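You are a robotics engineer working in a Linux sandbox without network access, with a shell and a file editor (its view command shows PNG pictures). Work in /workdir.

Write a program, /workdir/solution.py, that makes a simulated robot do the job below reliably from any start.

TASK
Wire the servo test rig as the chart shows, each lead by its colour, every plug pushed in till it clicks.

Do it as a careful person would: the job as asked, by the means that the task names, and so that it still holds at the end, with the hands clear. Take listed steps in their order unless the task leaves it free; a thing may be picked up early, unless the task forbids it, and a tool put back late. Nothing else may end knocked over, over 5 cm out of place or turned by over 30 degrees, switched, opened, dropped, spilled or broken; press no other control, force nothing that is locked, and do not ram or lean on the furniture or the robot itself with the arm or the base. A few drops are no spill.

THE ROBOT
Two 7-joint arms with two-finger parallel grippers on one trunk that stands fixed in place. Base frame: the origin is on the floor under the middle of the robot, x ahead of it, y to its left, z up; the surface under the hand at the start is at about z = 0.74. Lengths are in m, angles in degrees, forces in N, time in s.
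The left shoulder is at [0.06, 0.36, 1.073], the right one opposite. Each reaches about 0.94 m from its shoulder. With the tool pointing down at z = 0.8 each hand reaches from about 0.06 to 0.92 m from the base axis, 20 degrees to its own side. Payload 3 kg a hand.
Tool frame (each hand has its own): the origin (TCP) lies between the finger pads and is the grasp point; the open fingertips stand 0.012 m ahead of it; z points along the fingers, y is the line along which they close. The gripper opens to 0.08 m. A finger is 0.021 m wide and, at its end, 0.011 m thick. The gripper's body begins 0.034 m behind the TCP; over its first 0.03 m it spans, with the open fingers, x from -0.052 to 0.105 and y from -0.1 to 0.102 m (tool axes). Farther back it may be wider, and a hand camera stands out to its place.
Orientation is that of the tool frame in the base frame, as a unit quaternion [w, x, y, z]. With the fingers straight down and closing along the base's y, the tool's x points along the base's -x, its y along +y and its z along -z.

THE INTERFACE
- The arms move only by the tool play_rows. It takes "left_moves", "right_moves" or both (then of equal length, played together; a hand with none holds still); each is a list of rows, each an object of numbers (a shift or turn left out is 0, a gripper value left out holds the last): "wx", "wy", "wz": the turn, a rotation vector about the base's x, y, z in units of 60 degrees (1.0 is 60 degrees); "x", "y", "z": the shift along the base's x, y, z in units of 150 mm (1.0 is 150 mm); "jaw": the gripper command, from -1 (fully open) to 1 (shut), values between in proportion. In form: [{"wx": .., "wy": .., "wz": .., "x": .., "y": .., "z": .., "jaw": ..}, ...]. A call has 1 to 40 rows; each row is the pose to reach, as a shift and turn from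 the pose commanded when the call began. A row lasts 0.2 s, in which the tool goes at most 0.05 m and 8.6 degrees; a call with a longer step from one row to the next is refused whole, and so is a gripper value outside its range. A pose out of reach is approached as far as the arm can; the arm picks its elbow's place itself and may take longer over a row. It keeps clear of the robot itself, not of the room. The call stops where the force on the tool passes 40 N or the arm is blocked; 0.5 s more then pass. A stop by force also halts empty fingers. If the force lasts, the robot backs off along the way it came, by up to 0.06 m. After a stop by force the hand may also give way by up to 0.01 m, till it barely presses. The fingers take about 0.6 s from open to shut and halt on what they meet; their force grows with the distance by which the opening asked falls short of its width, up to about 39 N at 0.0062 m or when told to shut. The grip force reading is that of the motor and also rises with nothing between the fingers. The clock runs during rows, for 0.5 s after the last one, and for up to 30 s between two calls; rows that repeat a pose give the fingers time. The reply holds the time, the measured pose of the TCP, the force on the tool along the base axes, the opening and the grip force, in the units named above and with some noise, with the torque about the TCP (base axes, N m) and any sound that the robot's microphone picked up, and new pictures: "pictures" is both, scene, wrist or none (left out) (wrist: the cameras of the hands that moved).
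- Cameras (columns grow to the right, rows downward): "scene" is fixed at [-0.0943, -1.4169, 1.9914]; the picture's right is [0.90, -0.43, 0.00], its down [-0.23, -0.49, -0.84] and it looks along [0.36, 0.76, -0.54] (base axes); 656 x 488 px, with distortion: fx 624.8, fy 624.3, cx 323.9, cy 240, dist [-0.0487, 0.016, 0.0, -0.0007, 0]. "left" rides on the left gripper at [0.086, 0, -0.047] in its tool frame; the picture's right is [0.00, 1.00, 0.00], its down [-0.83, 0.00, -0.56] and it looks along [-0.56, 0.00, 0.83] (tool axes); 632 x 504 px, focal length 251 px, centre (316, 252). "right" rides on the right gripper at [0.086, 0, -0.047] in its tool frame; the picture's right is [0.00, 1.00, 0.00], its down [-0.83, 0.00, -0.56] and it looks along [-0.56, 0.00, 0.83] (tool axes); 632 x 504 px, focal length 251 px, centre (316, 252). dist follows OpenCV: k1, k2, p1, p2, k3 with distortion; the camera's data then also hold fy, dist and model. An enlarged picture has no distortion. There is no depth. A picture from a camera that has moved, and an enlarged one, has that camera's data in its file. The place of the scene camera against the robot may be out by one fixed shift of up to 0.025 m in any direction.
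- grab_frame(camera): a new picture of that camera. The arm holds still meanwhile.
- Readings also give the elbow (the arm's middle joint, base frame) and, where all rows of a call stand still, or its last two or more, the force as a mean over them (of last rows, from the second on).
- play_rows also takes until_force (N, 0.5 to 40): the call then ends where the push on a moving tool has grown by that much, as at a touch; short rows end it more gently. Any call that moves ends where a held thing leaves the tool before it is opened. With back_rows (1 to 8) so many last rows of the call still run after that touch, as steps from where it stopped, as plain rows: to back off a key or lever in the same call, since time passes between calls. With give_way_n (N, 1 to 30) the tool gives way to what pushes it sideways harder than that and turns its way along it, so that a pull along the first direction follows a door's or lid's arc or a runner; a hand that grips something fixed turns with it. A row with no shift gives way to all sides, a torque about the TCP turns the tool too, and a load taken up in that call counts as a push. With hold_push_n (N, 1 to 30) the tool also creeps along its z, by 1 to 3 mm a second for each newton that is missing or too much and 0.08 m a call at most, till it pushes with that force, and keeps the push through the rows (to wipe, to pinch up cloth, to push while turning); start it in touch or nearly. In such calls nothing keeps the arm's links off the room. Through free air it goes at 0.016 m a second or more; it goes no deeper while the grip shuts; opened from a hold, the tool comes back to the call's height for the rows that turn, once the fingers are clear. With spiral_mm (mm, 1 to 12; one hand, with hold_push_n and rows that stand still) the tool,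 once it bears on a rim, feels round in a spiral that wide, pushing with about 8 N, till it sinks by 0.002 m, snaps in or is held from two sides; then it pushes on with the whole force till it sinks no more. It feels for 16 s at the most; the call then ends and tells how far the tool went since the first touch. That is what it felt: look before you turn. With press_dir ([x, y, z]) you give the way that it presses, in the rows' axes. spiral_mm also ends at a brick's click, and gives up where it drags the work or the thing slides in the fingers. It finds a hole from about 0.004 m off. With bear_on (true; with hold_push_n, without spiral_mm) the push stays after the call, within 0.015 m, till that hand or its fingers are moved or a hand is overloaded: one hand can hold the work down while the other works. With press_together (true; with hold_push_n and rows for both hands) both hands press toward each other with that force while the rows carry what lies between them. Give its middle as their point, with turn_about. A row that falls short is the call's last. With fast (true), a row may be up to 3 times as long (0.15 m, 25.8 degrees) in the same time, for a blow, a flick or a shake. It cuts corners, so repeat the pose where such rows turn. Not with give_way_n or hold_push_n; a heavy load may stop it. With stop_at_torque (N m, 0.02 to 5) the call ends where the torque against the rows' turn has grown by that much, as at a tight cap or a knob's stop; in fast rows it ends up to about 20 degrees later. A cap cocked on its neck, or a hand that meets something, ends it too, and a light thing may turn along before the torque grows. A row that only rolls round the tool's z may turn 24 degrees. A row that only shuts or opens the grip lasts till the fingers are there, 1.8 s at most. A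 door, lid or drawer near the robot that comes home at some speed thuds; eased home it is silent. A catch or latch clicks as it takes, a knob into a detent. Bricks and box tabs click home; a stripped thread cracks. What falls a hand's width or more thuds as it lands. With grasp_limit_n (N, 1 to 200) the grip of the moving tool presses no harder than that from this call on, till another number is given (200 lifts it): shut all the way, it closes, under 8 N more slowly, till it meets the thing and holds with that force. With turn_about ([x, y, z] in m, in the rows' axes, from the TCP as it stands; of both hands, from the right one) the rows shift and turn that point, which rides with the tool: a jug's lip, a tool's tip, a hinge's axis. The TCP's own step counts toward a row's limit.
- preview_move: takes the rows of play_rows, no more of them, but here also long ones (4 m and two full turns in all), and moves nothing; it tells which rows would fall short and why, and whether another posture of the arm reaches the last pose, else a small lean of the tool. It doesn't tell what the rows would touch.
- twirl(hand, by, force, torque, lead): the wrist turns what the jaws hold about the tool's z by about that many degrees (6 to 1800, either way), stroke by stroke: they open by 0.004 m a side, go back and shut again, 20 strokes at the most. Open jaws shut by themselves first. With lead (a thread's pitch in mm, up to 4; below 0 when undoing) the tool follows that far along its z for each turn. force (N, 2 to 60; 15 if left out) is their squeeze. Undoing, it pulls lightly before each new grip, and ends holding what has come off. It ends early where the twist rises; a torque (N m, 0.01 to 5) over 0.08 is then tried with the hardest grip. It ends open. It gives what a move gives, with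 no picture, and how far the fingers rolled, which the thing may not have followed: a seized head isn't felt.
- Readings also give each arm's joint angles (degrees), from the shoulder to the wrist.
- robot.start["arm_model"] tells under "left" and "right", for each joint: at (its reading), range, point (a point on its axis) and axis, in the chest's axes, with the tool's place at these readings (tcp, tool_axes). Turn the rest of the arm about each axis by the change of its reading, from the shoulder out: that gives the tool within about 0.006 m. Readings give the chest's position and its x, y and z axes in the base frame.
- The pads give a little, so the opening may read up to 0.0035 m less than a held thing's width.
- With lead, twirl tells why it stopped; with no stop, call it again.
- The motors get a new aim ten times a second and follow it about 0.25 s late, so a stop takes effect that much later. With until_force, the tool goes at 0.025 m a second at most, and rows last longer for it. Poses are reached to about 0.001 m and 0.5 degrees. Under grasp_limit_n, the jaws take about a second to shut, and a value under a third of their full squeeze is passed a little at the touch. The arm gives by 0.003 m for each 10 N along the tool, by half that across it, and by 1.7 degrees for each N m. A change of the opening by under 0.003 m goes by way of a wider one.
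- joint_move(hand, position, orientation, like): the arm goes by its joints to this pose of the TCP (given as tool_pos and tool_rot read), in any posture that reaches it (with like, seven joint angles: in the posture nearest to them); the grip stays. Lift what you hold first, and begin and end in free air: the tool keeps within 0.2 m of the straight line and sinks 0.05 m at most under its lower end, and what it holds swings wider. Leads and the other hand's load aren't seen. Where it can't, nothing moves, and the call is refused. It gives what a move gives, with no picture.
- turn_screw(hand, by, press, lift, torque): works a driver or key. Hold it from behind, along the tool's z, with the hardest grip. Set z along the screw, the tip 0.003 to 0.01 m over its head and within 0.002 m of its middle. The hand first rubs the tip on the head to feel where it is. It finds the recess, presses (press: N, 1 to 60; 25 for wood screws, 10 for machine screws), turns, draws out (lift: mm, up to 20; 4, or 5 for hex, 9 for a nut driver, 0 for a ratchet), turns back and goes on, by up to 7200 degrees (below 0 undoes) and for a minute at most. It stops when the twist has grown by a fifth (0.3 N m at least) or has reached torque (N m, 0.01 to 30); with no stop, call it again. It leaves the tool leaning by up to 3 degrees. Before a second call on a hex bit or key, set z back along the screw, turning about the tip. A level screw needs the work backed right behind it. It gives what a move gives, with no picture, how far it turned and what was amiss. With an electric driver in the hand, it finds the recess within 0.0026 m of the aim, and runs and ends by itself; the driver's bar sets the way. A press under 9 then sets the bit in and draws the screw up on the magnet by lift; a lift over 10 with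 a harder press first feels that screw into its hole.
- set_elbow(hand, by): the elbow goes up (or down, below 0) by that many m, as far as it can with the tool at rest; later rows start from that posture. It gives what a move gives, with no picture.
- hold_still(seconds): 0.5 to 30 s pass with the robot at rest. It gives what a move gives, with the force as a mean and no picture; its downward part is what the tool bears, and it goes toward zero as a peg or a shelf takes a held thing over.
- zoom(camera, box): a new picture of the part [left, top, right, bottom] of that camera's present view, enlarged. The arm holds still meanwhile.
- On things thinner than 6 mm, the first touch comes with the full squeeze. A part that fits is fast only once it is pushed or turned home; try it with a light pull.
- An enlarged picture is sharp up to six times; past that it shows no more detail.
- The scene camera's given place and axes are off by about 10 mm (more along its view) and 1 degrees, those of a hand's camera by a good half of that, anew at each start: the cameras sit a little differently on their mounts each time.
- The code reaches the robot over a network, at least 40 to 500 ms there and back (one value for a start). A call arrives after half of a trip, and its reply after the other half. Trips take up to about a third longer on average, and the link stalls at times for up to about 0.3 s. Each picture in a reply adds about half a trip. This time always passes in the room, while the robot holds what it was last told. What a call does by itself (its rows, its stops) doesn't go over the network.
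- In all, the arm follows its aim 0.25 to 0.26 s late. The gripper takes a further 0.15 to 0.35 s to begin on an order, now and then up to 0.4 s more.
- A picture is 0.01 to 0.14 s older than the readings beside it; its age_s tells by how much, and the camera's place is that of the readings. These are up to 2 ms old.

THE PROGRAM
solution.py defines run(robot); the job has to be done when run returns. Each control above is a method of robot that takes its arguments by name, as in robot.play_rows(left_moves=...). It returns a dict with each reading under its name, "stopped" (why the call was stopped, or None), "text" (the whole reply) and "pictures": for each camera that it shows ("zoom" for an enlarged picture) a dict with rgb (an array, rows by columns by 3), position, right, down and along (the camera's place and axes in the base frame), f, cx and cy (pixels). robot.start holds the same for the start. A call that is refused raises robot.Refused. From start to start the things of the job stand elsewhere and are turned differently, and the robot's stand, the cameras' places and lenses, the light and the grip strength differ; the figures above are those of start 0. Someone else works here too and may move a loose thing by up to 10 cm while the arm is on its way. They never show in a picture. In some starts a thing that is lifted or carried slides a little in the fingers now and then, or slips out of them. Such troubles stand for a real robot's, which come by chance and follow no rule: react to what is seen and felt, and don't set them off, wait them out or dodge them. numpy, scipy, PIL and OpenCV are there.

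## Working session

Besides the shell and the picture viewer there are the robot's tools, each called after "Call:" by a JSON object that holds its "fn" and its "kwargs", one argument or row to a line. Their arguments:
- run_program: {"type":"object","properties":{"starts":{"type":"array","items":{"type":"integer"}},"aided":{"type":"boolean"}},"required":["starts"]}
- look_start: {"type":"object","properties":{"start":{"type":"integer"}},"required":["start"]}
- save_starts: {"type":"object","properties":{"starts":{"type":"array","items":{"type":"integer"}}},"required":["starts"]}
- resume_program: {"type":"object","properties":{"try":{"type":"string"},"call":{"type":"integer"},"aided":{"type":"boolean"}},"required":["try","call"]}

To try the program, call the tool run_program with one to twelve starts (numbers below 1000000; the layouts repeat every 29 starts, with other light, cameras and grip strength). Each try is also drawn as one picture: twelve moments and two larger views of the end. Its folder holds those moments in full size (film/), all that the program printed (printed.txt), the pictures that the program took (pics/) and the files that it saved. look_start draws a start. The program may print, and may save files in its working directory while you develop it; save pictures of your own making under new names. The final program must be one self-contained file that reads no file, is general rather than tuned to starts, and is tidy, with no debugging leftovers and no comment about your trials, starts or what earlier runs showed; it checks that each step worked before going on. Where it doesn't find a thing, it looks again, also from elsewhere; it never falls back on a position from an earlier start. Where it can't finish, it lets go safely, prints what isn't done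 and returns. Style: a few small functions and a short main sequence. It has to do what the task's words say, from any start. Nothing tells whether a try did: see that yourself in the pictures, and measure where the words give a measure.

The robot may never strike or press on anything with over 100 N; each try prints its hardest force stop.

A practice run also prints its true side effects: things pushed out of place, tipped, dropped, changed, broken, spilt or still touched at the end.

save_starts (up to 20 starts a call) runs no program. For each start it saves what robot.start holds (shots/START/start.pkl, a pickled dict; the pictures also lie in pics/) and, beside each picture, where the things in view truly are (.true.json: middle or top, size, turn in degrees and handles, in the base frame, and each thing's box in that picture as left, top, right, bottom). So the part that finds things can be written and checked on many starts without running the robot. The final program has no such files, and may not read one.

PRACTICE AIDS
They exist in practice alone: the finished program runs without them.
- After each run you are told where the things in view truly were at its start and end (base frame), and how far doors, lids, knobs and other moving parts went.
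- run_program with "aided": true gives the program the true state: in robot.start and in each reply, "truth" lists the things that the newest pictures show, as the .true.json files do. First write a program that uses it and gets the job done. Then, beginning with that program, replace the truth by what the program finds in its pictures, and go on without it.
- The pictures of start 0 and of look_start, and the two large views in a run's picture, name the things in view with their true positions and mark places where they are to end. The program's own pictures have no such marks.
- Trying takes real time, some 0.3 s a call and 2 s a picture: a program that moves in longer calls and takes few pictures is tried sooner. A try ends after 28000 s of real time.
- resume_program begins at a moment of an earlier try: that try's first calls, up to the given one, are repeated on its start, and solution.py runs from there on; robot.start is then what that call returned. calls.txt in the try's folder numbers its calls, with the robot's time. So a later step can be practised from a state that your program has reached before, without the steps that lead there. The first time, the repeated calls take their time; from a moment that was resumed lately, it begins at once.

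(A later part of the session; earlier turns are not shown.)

Call:
{"fn": "run_program", "kwargs": {
  "starts": [582,1111,1011,1131,1096,1102,1117,1081,1087,1109,1103,1054]
}}

```text
start 582: the program ran to its end; ended at 509 s after 304 calls; force stops 0; side effects: none; picture: runs/036_start582/film.png
truly, at the start (base frame, m): yellow stop lead middle [0.611, 0.223, 0.743]; yellow stop plug middle [0.7, 0.277, 0.747], turned -73.0 degrees; yellow stop plug middle [0.715, 0.227, 0.747], turned -73.0 degrees; red power lead middle [0.543, 0.357, 0.743]; red power plug middle [0.643, 0.331, 0.747], turned -119.0 degrees; red power plug middle [0.617, 0.286, 0.747], turned -119.0 degrees; green bus lead middle [0.582, -0.104, 0.743]; green bus plug middle [0.662, -0.037, 0.747], turned -64.0 degrees; green bus plug middle [0.685, -0.084, 0.747], turned -64.0 degrees; white bus lead middle [0.58, 0.022, 0.743]; white bus plug middle [0.659, 0.091, 0.747], turned -63.0 degrees; white bus plug middle [0.683, 0.045, 0.747], turned -63.0 degrees; green trial ball middle [0.715, -0.295, 0.758], turned 90.0 degrees; orange jaw middle [0.566, -0.386, 0.748], turned 120.0 degrees; red trial ball middle [0.715, -0.345, 0.758], turned 90.0 degrees; white jaw middle [0.628, -0.387, 0.748], turned 120.0 degrees
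truly, at the end (base frame, m): yellow stop lead middle [0.664, 0.297, 0.762]; yellow stop plug middle [0.753, 0.385, 0.782], turned -89.0 degrees; yellow stop plug middle [0.753, 0.213, 0.782], turned -90.0 degrees; red power lead middle [0.657, 0.229, 0.762]; red power plug middle [0.751, 0.295, 0.782], turned -90.0 degrees; red power plug middle [0.751, 0.165, 0.782], turned -90.0 degrees; green bus lead middle [0.663, 0.027, 0.765]; green bus plug middle [0.752, 0.117, 0.782], turned -90.0 degrees; green bus plug middle [0.752, -0.063, 0.782], turned -90.0 degrees; white bus lead middle [0.661, -0.034, 0.762]; white bus plug middle [0.752, 0.047, 0.782], turned -90.0 degrees; white bus plug middle [0.752, -0.107, 0.782], turned -90.0 degrees; orange jaw middle [0.566, -0.386, 0.748], turned 120.0 degrees; white jaw middle [0.628, -0.387, 0.748], turned 120.0 degrees; red trial ball middle [0.715, -0.345, 0.758], turned 90.0 degrees; yellow trial ball middle [0.715, -0.395, 0.758], turned 90.0 degrees

start 1111: the program ran to its end; ended at 612 s after 308 calls; force stops 0; side effects: none; picture: runs/036_start1111/film.png
truly, at the start (base frame, m): yellow stop lead middle [0.566, 0.121, 0.743]; yellow stop plug middle [0.659, 0.169, 0.747], turned -77.0 degrees; yellow stop plug middle [0.671, 0.118, 0.747], turned -77.0 degrees; red power lead middle [0.565, 0.264, 0.743]; red power plug middle [0.649, 0.325, 0.747], turned -69.0 degrees; red power plug middle [0.668, 0.276, 0.747], turned -69.0 degrees; green bus lead middle [0.509, -0.006, 0.744]; green bus plug middle [0.61, 0.021, 0.748], turned -90.0 degrees; green bus plug middle [0.611, -0.031, 0.747], turned -89.0 degrees; white bus lead middle [0.616, 0.02, 0.743]; white bus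 plug middle [0.717, 0.048, 0.747], turned -89.0 degrees; white bus plug middle [0.718, -0.004, 0.747], turned -89.0 degrees; green trial ball middle [0.715, -0.345, 0.758], turned 90.0 degrees; red trial ball middle [0.715, -0.395, 0.758], turned 90.0 degrees
truly, at the end (base frame, m): yellow stop lead middle [0.664, 0.248, 0.762]; yellow stop plug middle [0.753, 0.335, 0.782], turned -90.0 degrees; yellow stop plug middle [0.753, 0.163, 0.782], turned -90.0 degrees; red power lead middle [0.657, 0.179, 0.763]; red power plug middle [0.751, 0.245, 0.782], turned -90.0 degrees; red power plug middle [0.751, 0.115, 0.782], turned -90.0 degrees; green bus lead middle [0.663, -0.022, 0.765]; green bus plug middle [0.752, 0.067, 0.782], turned -90.0 degrees; green bus plug middle [0.752, -0.112, 0.781], turned -90.0 degrees; white bus lead middle [0.66, -0.079, 0.763]; white bus plug middle [0.753, -0.003, 0.782], turned -90.0 degrees; white bus plug middle [0.753, -0.157, 0.782], turned -90.0 degrees; orange jaw middle [0.567, -0.436, 0.748], turned 120.0 degrees; white jaw middle [0.628, -0.437, 0.748], turned 120.0 degrees; green trial ball middle [0.715, -0.345, 0.758], turned 90.0 degrees; red trial ball middle [0.715, -0.395, 0.758], turned 90.0 degrees

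start 1011: the program ran to its end; ended at 531 s after 307 calls; force stops 0; side effects: none; picture: runs/036_start1011/film.png
truly, at the start (base frame, m): yellow stop lead middle [0.602, 0.119, 0.743]; yellow stop plug middle [0.687, 0.181, 0.747], turned -69.0 degrees; yellow stop plug middle [0.706, 0.132, 0.747], turned -69.0 degrees; red power lead middle [0.577, 0.232, 0.743]; red power plug middle [0.666, 0.285, 0.747], turned -74.0 degrees; red power plug middle [0.68, 0.235, 0.747], turned -74.0 degrees; green bus lead middle [0.48, -0.046, 0.743]; green bus plug middle [0.582, -0.025, 0.747], turned -92.0 degrees; green bus plug middle [0.58, -0.077, 0.747], turned -92.0 degrees; white bus lead middle [0.585, 0.017, 0.743]; white bus plug middle [0.689, 0.017, 0.747], turned -104.0 degrees; white bus plug middle [0.676, -0.033, 0.747], turned -104.0 degrees; nut pack middle [0.915, 0.455, 0.757], turned -92.0 degrees
truly, at the end (base frame, m): yellow stop lead middle [0.664, 0.197, 0.762]; yellow stop plug middle [0.753, 0.285, 0.782], turned -90.0 degrees; yellow stop plug middle [0.753, 0.113, 0.782], turned -90.0 degrees; red power lead middle [0.657, 0.129, 0.763]; red power plug middle [0.751, 0.195, 0.782], turned -90.0 degrees; red power plug middle [0.751, 0.065, 0.782], turned -90.0 degrees; green bus lead middle [0.663, -0.072, 0.766]; green bus plug middle [0.752, 0.017, 0.782], turned -90.0 degrees; green bus plug middle [0.753, -0.163, 0.782], turned -90.0 degrees; white bus lead middle [0.66, -0.13, 0.763]; white bus plug middle [0.752, -0.053, 0.782], turned -90.0 degrees; white bus plug middle [0.752, -0.207, 0.782], turned -90.0 degrees; orange jaw middle [0.566, -0.486, 0.748], turned 120.0 degrees; white jaw middle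 [0.628, -0.487, 0.748], turned 120.0 degrees; green trial ball middle [0.715, -0.395, 0.758], turned 90.0 degrees; red trial ball middle [0.715, -0.445, 0.758], turned 90.0 degrees

start 1131: the program ran to its end; ended at 566 s after 301 calls; force stops 0; side effects: none; picture: runs/036_start1131/film.png
truly, at the start (base frame, m): yellow stop lead middle [0.569, 0.209, 0.743]; yellow stop plug middle [0.674, 0.199, 0.747], turned -110.0 degrees; yellow stop plug middle [0.656, 0.15, 0.747], turned -110.0 degrees; red power lead middle [0.54, 0.337, 0.743]; red power plug middle [0.636, 0.375, 0.747], turned -83.0 degrees; red power plug middle [0.642, 0.323, 0.747], turned -83.0 degrees; green bus lead middle [0.587, -0.111, 0.743]; green bus plug middle [0.669, -0.046, 0.747], turned -66.0 degrees; green bus plug middle [0.69, -0.094, 0.747], turned -66.0 degrees; white bus lead middle [0.605, 0.056, 0.743]; white bus plug middle [0.698, 0.104, 0.747], turned -77.0 degrees; white bus plug middle [0.71, 0.054, 0.747], turned -77.0 degrees; green trial ball middle [0.715, -0.295, 0.758], turned 90.0 degrees; red trial ball middle [0.715, -0.345, 0.758], turned 90.0 degrees; white jaw middle [0.628, -0.387, 0.748], turned 120.0 degrees; orange jaw middle [0.566, -0.386, 0.748], turned 120.0 degrees
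truly, at the end (base frame, m): yellow stop lead middle [0.663, 0.298, 0.762]; yellow stop plug middle [0.753, 0.385, 0.782], turned -90.0 degrees; yellow stop plug middle [0.753, 0.213, 0.782], turned -90.0 degrees; red power lead middle [0.657, 0.229, 0.763]; red power plug middle [0.751, 0.295, 0.782], turned -90.0 degrees; red power plug middle [0.751, 0.165, 0.782], turned -90.0 degrees; green bus lead middle [0.663, 0.027, 0.765]; green bus plug middle [0.753, 0.117, 0.782], turned -90.0 degrees; green bus plug middle [0.753, -0.063, 0.782], turned -90.0 degrees; white bus lead middle [0.66, -0.029, 0.763]; white bus plug middle [0.752, 0.047, 0.782], turned -90.0 degrees; white bus plug middle [0.752, -0.107, 0.782], turned -90.0 degrees; orange jaw middle [0.566, -0.386, 0.748], turned 120.0 degrees; white jaw middle [0.628, -0.387, 0.748], turned 120.0 degrees; red trial ball middle [0.715, -0.345, 0.758], turned 90.0 degrees; yellow trial ball middle [0.715, -0.395, 0.758], turned 90.0 degrees

start 1096: the program ran to its end; ended at 530 s after 301 calls; force stops 0; side effects: none; picture: runs/036_start1096/film.png
truly, at the start (base frame, m): yellow stop lead middle [0.542, 0.137, 0.743]; yellow stop plug middle [0.644, 0.158, 0.747], turned -93.0 degrees; yellow stop plug middle [0.641, 0.106, 0.747], turned -93.0 degrees; red power lead middle [0.555, 0.355, 0.743]; red power plug middle [0.656, 0.337, 0.747], turned -115.0 degrees; red power plug middle [0.634, 0.29, 0.747], turned -115.0 degrees; green bus lead middle [0.601, -0.188, 0.743]; green bus plug middle [0.677, -0.116, 0.747], turned -60.0 degrees; green bus plug middle [0.702, -0.161, 0.747], turned -60.0 degrees; white bus lead middle [0.589, 0.043, 0.743]; white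 bus plug middle [0.692, 0.062, 0.747], turned -94.0 degrees; white bus plug middle [0.688, 0.01, 0.747], turned -94.0 degrees; green trial ball middle [0.715, -0.345, 0.758], turned 90.0 degrees; orange jaw middle [0.566, -0.436, 0.748], turned 120.0 degrees; red trial ball middle [0.715, -0.395, 0.758], turned 90.0 degrees; white jaw middle [0.628, -0.437, 0.748], turned 120.0 degrees
truly, at the end (base frame, m): yellow stop lead middle [0.664, 0.247, 0.762]; yellow stop plug middle [0.753, 0.335, 0.782], turned -89.0 degrees; yellow stop plug middle [0.753, 0.163, 0.782], turned -90.0 degrees; red power lead middle [0.657, 0.179, 0.763]; red power plug middle [0.751, 0.245, 0.782], turned -89.0 degrees; red power plug middle [0.751, 0.115, 0.782], turned -90.0 degrees; green bus lead middle [0.663, -0.023, 0.766]; green bus plug middle [0.752, 0.067, 0.782], turned -90.0 degrees; green bus plug middle [0.753, -0.113, 0.782], turned -90.0 degrees; white bus lead middle [0.66, -0.079, 0.763]; white bus plug middle [0.752, -0.003, 0.782], turned -90.0 degrees; white bus plug middle [0.752, -0.157, 0.782], turned -90.0 degrees; orange jaw middle [0.566, -0.436, 0.748], turned 120.0 degrees; white jaw middle [0.628, -0.437, 0.748], turned 120.0 degrees; green trial ball middle [0.715, -0.345, 0.758], turned 90.0 degrees; red trial ball middle [0.715, -0.395, 0.758], turned 90.0 degrees

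start 1102: the program ran to its end; ended at 647 s after 305 calls; force stops 0; side effects: none; picture: runs/036_start1102/film.png
truly, at the start (base frame, m): yellow stop lead middle [0.569, 0.209, 0.743]; yellow stop plug middle [0.673, 0.199, 0.747], turned -110.0 degrees; yellow stop plug middle [0.656, 0.15, 0.747], turned -110.0 degrees; red power lead middle [0.54, 0.338, 0.743]; red power plug middle [0.636, 0.375, 0.747], turned -83.0 degrees; red power plug middle [0.642, 0.324, 0.747], turned -83.0 degrees; green bus lead middle [0.587, -0.11, 0.743]; green bus plug middle [0.669, -0.046, 0.747], turned -66.0 degrees; green bus plug middle [0.69, -0.093, 0.747], turned -66.0 degrees; white bus lead middle [0.605, 0.056, 0.743]; white bus plug middle [0.698, 0.104, 0.747], turned -77.0 degrees; white bus plug middle [0.71, 0.054, 0.747], turned -77.0 degrees; green trial ball middle [0.715, -0.295, 0.758], turned 90.0 degrees; red trial ball middle [0.715, -0.345, 0.758], turned 90.0 degrees
truly, at the end (base frame, m): yellow stop lead middle [0.664, 0.298, 0.762]; yellow stop plug middle [0.753, 0.385, 0.782], turned -90.0 degrees; yellow stop plug middle [0.753, 0.213, 0.782], turned -90.0 degrees; red power lead middle [0.657, 0.229, 0.763]; red power plug middle [0.751, 0.295, 0.782], turned -90.0 degrees; red power plug middle [0.751, 0.165, 0.782], turned -90.0 degrees; green bus lead middle [0.663, 0.027, 0.765]; green bus plug middle [0.752, 0.117, 0.782], turned -90.0 degrees; green bus plug middle [0.753, -0.063, 0.782], turned -90.0 degrees; white bus lead middle [0.66, -0.029, 0.763]; white bus plug middle [0.752, 0.047, 0.782], turned -90.0 degrees; white bus plug middle [0.752, -0.107, 0.782], turned -90.0 degrees; orange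 jaw middle [0.567, -0.386, 0.748], turned 120.0 degrees; white jaw middle [0.628, -0.387, 0.748], turned 120.0 degrees; red trial ball middle [0.715, -0.345, 0.758], turned 90.0 degrees; yellow trial ball middle [0.715, -0.395, 0.758], turned 90.0 degrees

start 1117: the program ran to its end; ended at 577 s after 302 calls; force stops 0; side effects: none; picture: runs/036_start1117/film.png
truly, at the start (base frame, m): yellow stop lead middle [0.567, 0.142, 0.745]; yellow stop plug middle [0.667, 0.177, 0.747], turned -85.0 degrees; yellow stop plug middle [0.668, 0.122, 0.748], turned -85.0 degrees; red power lead middle [0.522, 0.244, 0.743]; red power plug middle [0.61, 0.299, 0.747], turned -73.0 degrees; red power plug middle [0.625, 0.249, 0.747], turned -73.0 degrees; green bus lead middle [0.574, -0.105, 0.743]; green bus plug middle [0.664, -0.051, 0.747], turned -73.0 degrees; green bus plug middle [0.679, -0.101, 0.747], turned -73.0 degrees; white bus lead middle [0.61, 0.089, 0.743]; white bus plug middle [0.714, 0.076, 0.747], turned -112.0 degrees; white bus plug middle [0.695, 0.028, 0.747], turned -112.0 degrees; green trial ball middle [0.715, -0.345, 0.758], turned 90.0 degrees; red trial ball middle [0.715, -0.395, 0.758], turned 90.0 degrees; orange jaw middle [0.567, -0.436, 0.748], turned 120.0 degrees
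truly, at the end (base frame, m): yellow stop lead middle [0.664, 0.248, 0.762]; yellow stop plug middle [0.753, 0.335, 0.782], turned -90.0 degrees; yellow stop plug middle [0.753, 0.163, 0.782], turned -90.0 degrees; red power lead middle [0.657, 0.18, 0.763]; red power plug middle [0.751, 0.245, 0.782], turned -90.0 degrees; red power plug middle [0.751, 0.115, 0.782], turned -90.0 degrees; green bus lead middle [0.663, -0.023, 0.765]; green bus plug middle [0.752, 0.067, 0.782], turned -90.0 degrees; green bus plug middle [0.753, -0.113, 0.782], turned -90.0 degrees; white bus lead middle [0.66, -0.079, 0.762]; white bus plug middle [0.752, -0.003, 0.781], turned -90.0 degrees; white bus plug middle [0.753, -0.157, 0.782], turned -90.0 degrees; orange jaw middle [0.567, -0.436, 0.748], turned 120.0 degrees; white jaw middle [0.628, -0.437, 0.748], turned 120.0 degrees; green trial ball middle [0.715, -0.345, 0.758], turned 90.0 degrees; red trial ball middle [0.715, -0.395, 0.758], turned 90.0 degrees

start 1081: the program ran to its end; ended at 566 s after 329 calls; force stops 0; side effects: none; picture: runs/036_start1081/film.png
truly, at the start (base frame, m): yellow stop lead middle [0.567, 0.166, 0.743]; yellow stop plug middle [0.671, 0.166, 0.747], turned -105.0 degrees; yellow stop plug middle [0.658, 0.116, 0.747], turned -105.0 degrees; red power lead middle [0.616, 0.251, 0.743]; red power plug middle [0.709, 0.295, 0.747], turned -79.0 degrees; red power plug middle [0.719, 0.244, 0.747], turned -79.0 degrees; green bus lead middle [0.585, -0.114, 0.743]; green bus plug middle [0.689, -0.115, 0.747], turned -105.0 degrees; green bus plug middle [0.676, -0.165, 0.747], turned -105.0 degrees; white bus lead middle [0.536, 0.048, 0.743]; white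 bus plug middle [0.638, 0.07, 0.747], turned -92.0 degrees; white bus plug middle [0.636, 0.018, 0.747], turned -92.0 degrees; green trial ball middle [0.715, -0.395, 0.758], turned 90.0 degrees; orange jaw middle [0.567, -0.486, 0.748], turned 120.0 degrees; red trial ball middle [0.715, -0.445, 0.758], turned 90.0 degrees; white jaw middle [0.628, -0.487, 0.748], turned 120.0 degrees
truly, at the end (base frame, m): yellow stop lead middle [0.663, 0.2, 0.761]; yellow stop plug middle [0.753, 0.285, 0.782], turned -90.0 degrees; yellow stop plug middle [0.753, 0.113, 0.782], turned -90.0 degrees; red power lead middle [0.657, 0.129, 0.762]; red power plug middle [0.751, 0.195, 0.782], turned -90.0 degrees; red power plug middle [0.751, 0.065, 0.781], turned -90.0 degrees; green bus lead middle [0.663, -0.072, 0.766]; green bus plug middle [0.752, 0.017, 0.782], turned -90.0 degrees; green bus plug middle [0.753, -0.163, 0.782], turned -90.0 degrees; white bus lead middle [0.661, -0.128, 0.762]; white bus plug middle [0.752, -0.053, 0.782], turned -90.0 degrees; white bus plug middle [0.753, -0.207, 0.782], turned -90.0 degrees; orange jaw middle [0.567, -0.486, 0.748], turned 120.0 degrees; white jaw middle [0.628, -0.487, 0.748], turned 120.0 degrees; green trial ball middle [0.715, -0.395, 0.758], turned 90.0 degrees; red trial ball middle [0.715, -0.445, 0.758], turned 90.0 degrees

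start 1087: the program ran to its end; ended at 644 s after 309 calls; force stops 0; side effects: none; picture: runs/036_start1087/film.png
truly, at the start (base frame, m): yellow stop lead middle [0.56, 0.163, 0.743]; yellow stop plug middle [0.665, 0.159, 0.747], turned -107.0 degrees; yellow stop plug middle [0.65, 0.109, 0.747], turned -107.0 degrees; red power lead middle [0.546, 0.242, 0.743]; red power plug middle [0.638, 0.287, 0.747], turned -79.0 degrees; red power plug middle [0.648, 0.236, 0.747], turned -79.0 degrees; green bus lead middle [0.595, -0.131, 0.743]; green bus plug middle [0.697, -0.154, 0.747], turned -117.0 degrees; green bus plug middle [0.673, -0.201, 0.747], turned -117.0 degrees; white bus lead middle [0.598, -0.029, 0.743]; white bus plug middle [0.679, 0.037, 0.747], turned -65.0 degrees; white bus plug middle [0.701, -0.01, 0.747], turned -65.0 degrees; green trial ball middle [0.715, -0.395, 0.758], turned 90.0 degrees; red trial ball middle [0.715, -0.445, 0.758], turned 90.0 degrees; orange jaw middle [0.567, -0.486, 0.748], turned 120.0 degrees; white jaw middle [0.628, -0.487, 0.748], turned 120.0 degrees
truly, at the end (base frame, m): yellow stop lead middle [0.664, 0.2, 0.761]; yellow stop plug middle [0.753, 0.285, 0.782], turned -90.0 degrees; yellow stop plug middle [0.753, 0.113, 0.782], turned -90.0 degrees; red power lead middle [0.657, 0.129, 0.763]; red power plug middle [0.751, 0.195, 0.782], turned -90.0 degrees; red power plug middle [0.751, 0.065, 0.782], turned -90.0 degrees; green bus lead middle [0.663, -0.072, 0.765]; green bus plug middle [0.752, 0.017, 0.782], turned -90.0 degrees; green bus plug middle [0.752, -0.163, 0.781], turned -90.0 degrees; white bus lead middle [0.66, -0.129, 0.763]; white bus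 plug middle [0.752, -0.053, 0.782], turned -90.0 degrees; white bus plug middle [0.752, -0.207, 0.782], turned -90.0 degrees; orange jaw middle [0.567, -0.486, 0.748], turned 120.0 degrees; white jaw middle [0.628, -0.487, 0.748], turned 120.0 degrees; green trial ball middle [0.715, -0.395, 0.758], turned 90.0 degrees; red trial ball middle [0.715, -0.445, 0.758], turned 90.0 degrees

start 1109: the program ran to its end; ended at 512 s after 308 calls; force stops 0; side effects: none; picture: runs/036_start1109/film.png
truly, at the start (base frame, m): yellow stop lead middle [0.614, 0.108, 0.743]; yellow stop plug middle [0.715, 0.132, 0.747], turned -91.0 degrees; yellow stop plug middle [0.714, 0.08, 0.747], turned -91.0 degrees; red power lead middle [0.532, 0.231, 0.743]; red power plug middle [0.635, 0.234, 0.747], turned -103.0 degrees; red power plug middle [0.623, 0.183, 0.747], turned -103.0 degrees; green bus lead middle [0.619, -0.119, 0.743]; green bus plug middle [0.718, -0.086, 0.747], turned -86.0 degrees; green bus plug middle [0.722, -0.138, 0.747], turned -86.0 degrees; white bus lead middle [0.558, 0.024, 0.743]; white bus plug middle [0.66, 0.043, 0.747], turned -94.0 degrees; white bus plug middle [0.657, -0.009, 0.747], turned -94.0 degrees; green trial ball middle [0.715, -0.395, 0.758], turned 90.0 degrees; red trial ball middle [0.715, -0.445, 0.758], turned 90.0 degrees; orange jaw middle [0.567, -0.486, 0.748], turned 120.0 degrees
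truly, at the end (base frame, m): yellow stop lead middle [0.663, 0.198, 0.761]; yellow stop plug middle [0.753, 0.285, 0.782], turned -89.0 degrees; yellow stop plug middle [0.753, 0.114, 0.782], turned -91.0 degrees; red power lead middle [0.657, 0.129, 0.762]; red power plug middle [0.751, 0.195, 0.782], turned -90.0 degrees; red power plug middle [0.751, 0.065, 0.782], turned -90.0 degrees; green bus lead middle [0.663, -0.072, 0.765]; green bus plug middle [0.752, 0.017, 0.782], turned -90.0 degrees; green bus plug middle [0.752, -0.162, 0.782], turned -90.0 degrees; white bus lead middle [0.66, -0.129, 0.763]; white bus plug middle [0.752, -0.053, 0.782], turned -90.0 degrees; white bus plug middle [0.752, -0.207, 0.782], turned -90.0 degrees; orange jaw middle [0.567, -0.486, 0.748], turned 120.0 degrees; white jaw middle [0.628, -0.487, 0.748], turned 120.0 degrees; green trial ball middle [0.715, -0.395, 0.758], turned 90.0 degrees; red trial ball middle [0.715, -0.445, 0.758], turned 90.0 degrees

start 1103: the program ran to its end; ended at 523 s after 308 calls; force stops 0; side effects: none; picture: runs/036_start1103/film.png
truly, at the start (base frame, m): yellow stop lead middle [0.578, 0.179, 0.743]; yellow stop plug middle [0.666, 0.235, 0.747], turned -72.0 degrees; yellow stop plug middle [0.682, 0.185, 0.747], turned -72.0 degrees; red power lead middle [0.605, 0.33, 0.743]; red power plug middle [0.708, 0.332, 0.747], turned -104.0 degrees; red power plug middle [0.696, 0.281, 0.747], turned -104.0 degrees; green bus lead middle [0.561, -0.119, 0.743]; green bus plug middle [0.661, -0.085, 0.747], turned -86.0 degrees; green bus plug middle [0.665, -0.137, 0.747], turned -86.0 degrees; white bus lead middle [0.579, 0.009, 0.743]; white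 bus plug middle [0.68, 0.035, 0.747], turned -90.0 degrees; white bus plug middle [0.68, -0.017, 0.747], turned -90.0 degrees; green trial ball middle [0.715, -0.345, 0.758], turned 90.0 degrees
truly, at the end (base frame, m): yellow stop lead middle [0.664, 0.248, 0.762]; yellow stop plug middle [0.753, 0.335, 0.782], turned -90.0 degrees; yellow stop plug middle [0.753, 0.163, 0.782], turned -90.0 degrees; red power lead middle [0.658, 0.18, 0.763]; red power plug middle [0.751, 0.245, 0.782], turned -90.0 degrees; red power plug middle [0.751, 0.115, 0.782], turned -90.0 degrees; green bus lead middle [0.663, -0.022, 0.766]; green bus plug middle [0.752, 0.067, 0.782], turned -90.0 degrees; green bus plug middle [0.752, -0.113, 0.782], turned -90.0 degrees; white bus lead middle [0.66, -0.079, 0.763]; white bus plug middle [0.752, -0.003, 0.782], turned -90.0 degrees; white bus plug middle [0.753, -0.157, 0.782], turned -90.0 degrees; orange jaw middle [0.567, -0.436, 0.748], turned 120.0 degrees; white jaw middle [0.628, -0.437, 0.748], turned 120.0 degrees; green trial ball middle [0.715, -0.345, 0.758], turned 90.0 degrees; red trial ball middle [0.715, -0.395, 0.758], turned 90.0 degrees

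start 1054: the program ran to its end; ended at 546 s after 306 calls; force stops 0; side effects: none; picture: runs/036_start1054/film.png
truly, at the start (base frame, m): yellow stop lead middle [0.591, 0.173, 0.743]; yellow stop plug middle [0.693, 0.155, 0.747], turned -115.0 degrees; yellow stop plug middle [0.672, 0.107, 0.747], turned -115.0 degrees; red power lead middle [0.569, 0.303, 0.743]; red power plug middle [0.671, 0.293, 0.747], turned -110.0 degrees; red power plug middle [0.653, 0.245, 0.747], turned -110.0 degrees; green bus lead middle [0.533, -0.06, 0.743]; green bus plug middle [0.633, -0.091, 0.747], turned -122.0 degrees; green bus plug middle [0.605, -0.135, 0.747], turned -122.0 degrees; white bus lead middle [0.583, 0.033, 0.743]; white bus plug middle [0.683, 0.061, 0.747], turned -88.0 degrees; white bus plug middle [0.684, 0.009, 0.747], turned -88.0 degrees; nut pack middle [0.915, 0.455, 0.757], turned -92.0 degrees
truly, at the end (base frame, m): yellow stop lead middle [0.663, 0.201, 0.762]; yellow stop plug middle [0.753, 0.285, 0.782], turned -90.0 degrees; yellow stop plug middle [0.753, 0.113, 0.782], turned -90.0 degrees; red power lead middle [0.658, 0.13, 0.763]; red power plug middle [0.751, 0.195, 0.782], turned -90.0 degrees; red power plug middle [0.751, 0.065, 0.782], turned -90.0 degrees; green bus lead middle [0.663, -0.072, 0.766]; green bus plug middle [0.752, 0.017, 0.782], turned -90.0 degrees; green bus plug middle [0.753, -0.163, 0.782], turned -90.0 degrees; white bus lead middle [0.66, -0.13, 0.763]; white bus plug middle [0.752, -0.053, 0.782], turned -90.0 degrees; white bus plug middle [0.752, -0.207, 0.782], turned -90.0 degrees; orange jaw middle [0.566, -0.486, 0.748], turned 120.0 degrees; white jaw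 middle [0.628, -0.487, 0.748], turned 120.0 degrees; green trial ball middle [0.715, -0.395, 0.758], turned 90.0 degrees; red trial ball middle [0.715, -0.445, 0.758], turned 90.0 degrees
```

```bash
cd /workdir && cmp solution.py dev/final_v2.py && echo same; cat dev/kinds.py; cat dev/odd.py; ls runs | tail -20; wc -c runs/036*/printed.txt
```

```text
same
import glob,json,sys,os
for d in sorted(glob.glob('runs/02[367]_start*')):
    seq=''
    for f in sorted(glob.glob(d+'/pics/*.json'),key=lambda f:int(os.path.basename(f).split('_')[0])):
        if f.endswith('true.json') or os.path.basename(f).startswith('000'): continue
        j=json.load(open(f)); p=j.get('position',[0,0,0])
        if 'zoom' not in f: seq+='s'
        elif p[2]<0.875 and abs(j['along'][2]+0.91)<0.04 and j['f']>700: seq+='H'
        elif p[2]<0.92: seq+='c'
        elif p[2]<1.015: seq+='|'
        else: seq+='u'
    print(d[5:].ljust(16),'H',seq.count('H'),'c',seq.count('c'),'|',seq.count('|'),seq)
import glob,os,cv2,numpy as np,json
def zs(d): return sorted(glob.glob(f'runs/{d}/pics/*zoom.png'),key=lambda f:int(os.path.basename(f).split('_')[0]))
def mont(fs,out,cols):
    ims=[]
    for f in fs:
        im=cv2.resize(cv2.imread(f),(379,302)); cv2.putText(im,f.split('/')[1][9:]+' '+os.path.basename(f)[:3],(4,18),0,0.6,(0,255,255),2); ims.append(im)
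    while len(ims)%cols: ims.append(np.zeros_like(ims[0]))
    cv2.imwrite(out,np.vstack([np.hstack(ims[i:i+cols]) for i in range(0,len(ims),cols)]))
a=zs('023_start582'); b=zs('026_start599'); c=zs('027_start77732')
mont(a[10:25],'pics/m1.png',5)
mont(b[22:26]+c[12:18],'pics/m2.png',5)
027_start604
027_start605
027_start606
027_start607
027_start608
027_start77732
027_start77733
035_start77732
036_start1011
036_start1054
036_start1081
036_start1087
036_start1096
036_start1102
036_start1103
036_start1109
036_start1111
036_start1117
036_start1131
036_start582
0 runs/036_start1011/printed.txt
0 runs/036_start1054/printed.txt
0 runs/036_start1081/printed.txt
0 runs/036_start1087/printed.txt
0 runs/036_start1096/printed.txt
0 runs/036_start1102/printed.txt
0 runs/036_start1103/printed.txt
0 runs/036_start1109/printed.txt
0 runs/036_start1111/printed.txt
0 runs/036_start1117/printed.txt
0 runs/036_start1131/printed.txt
0 runs/036_start582/printed.txt
0 total
```

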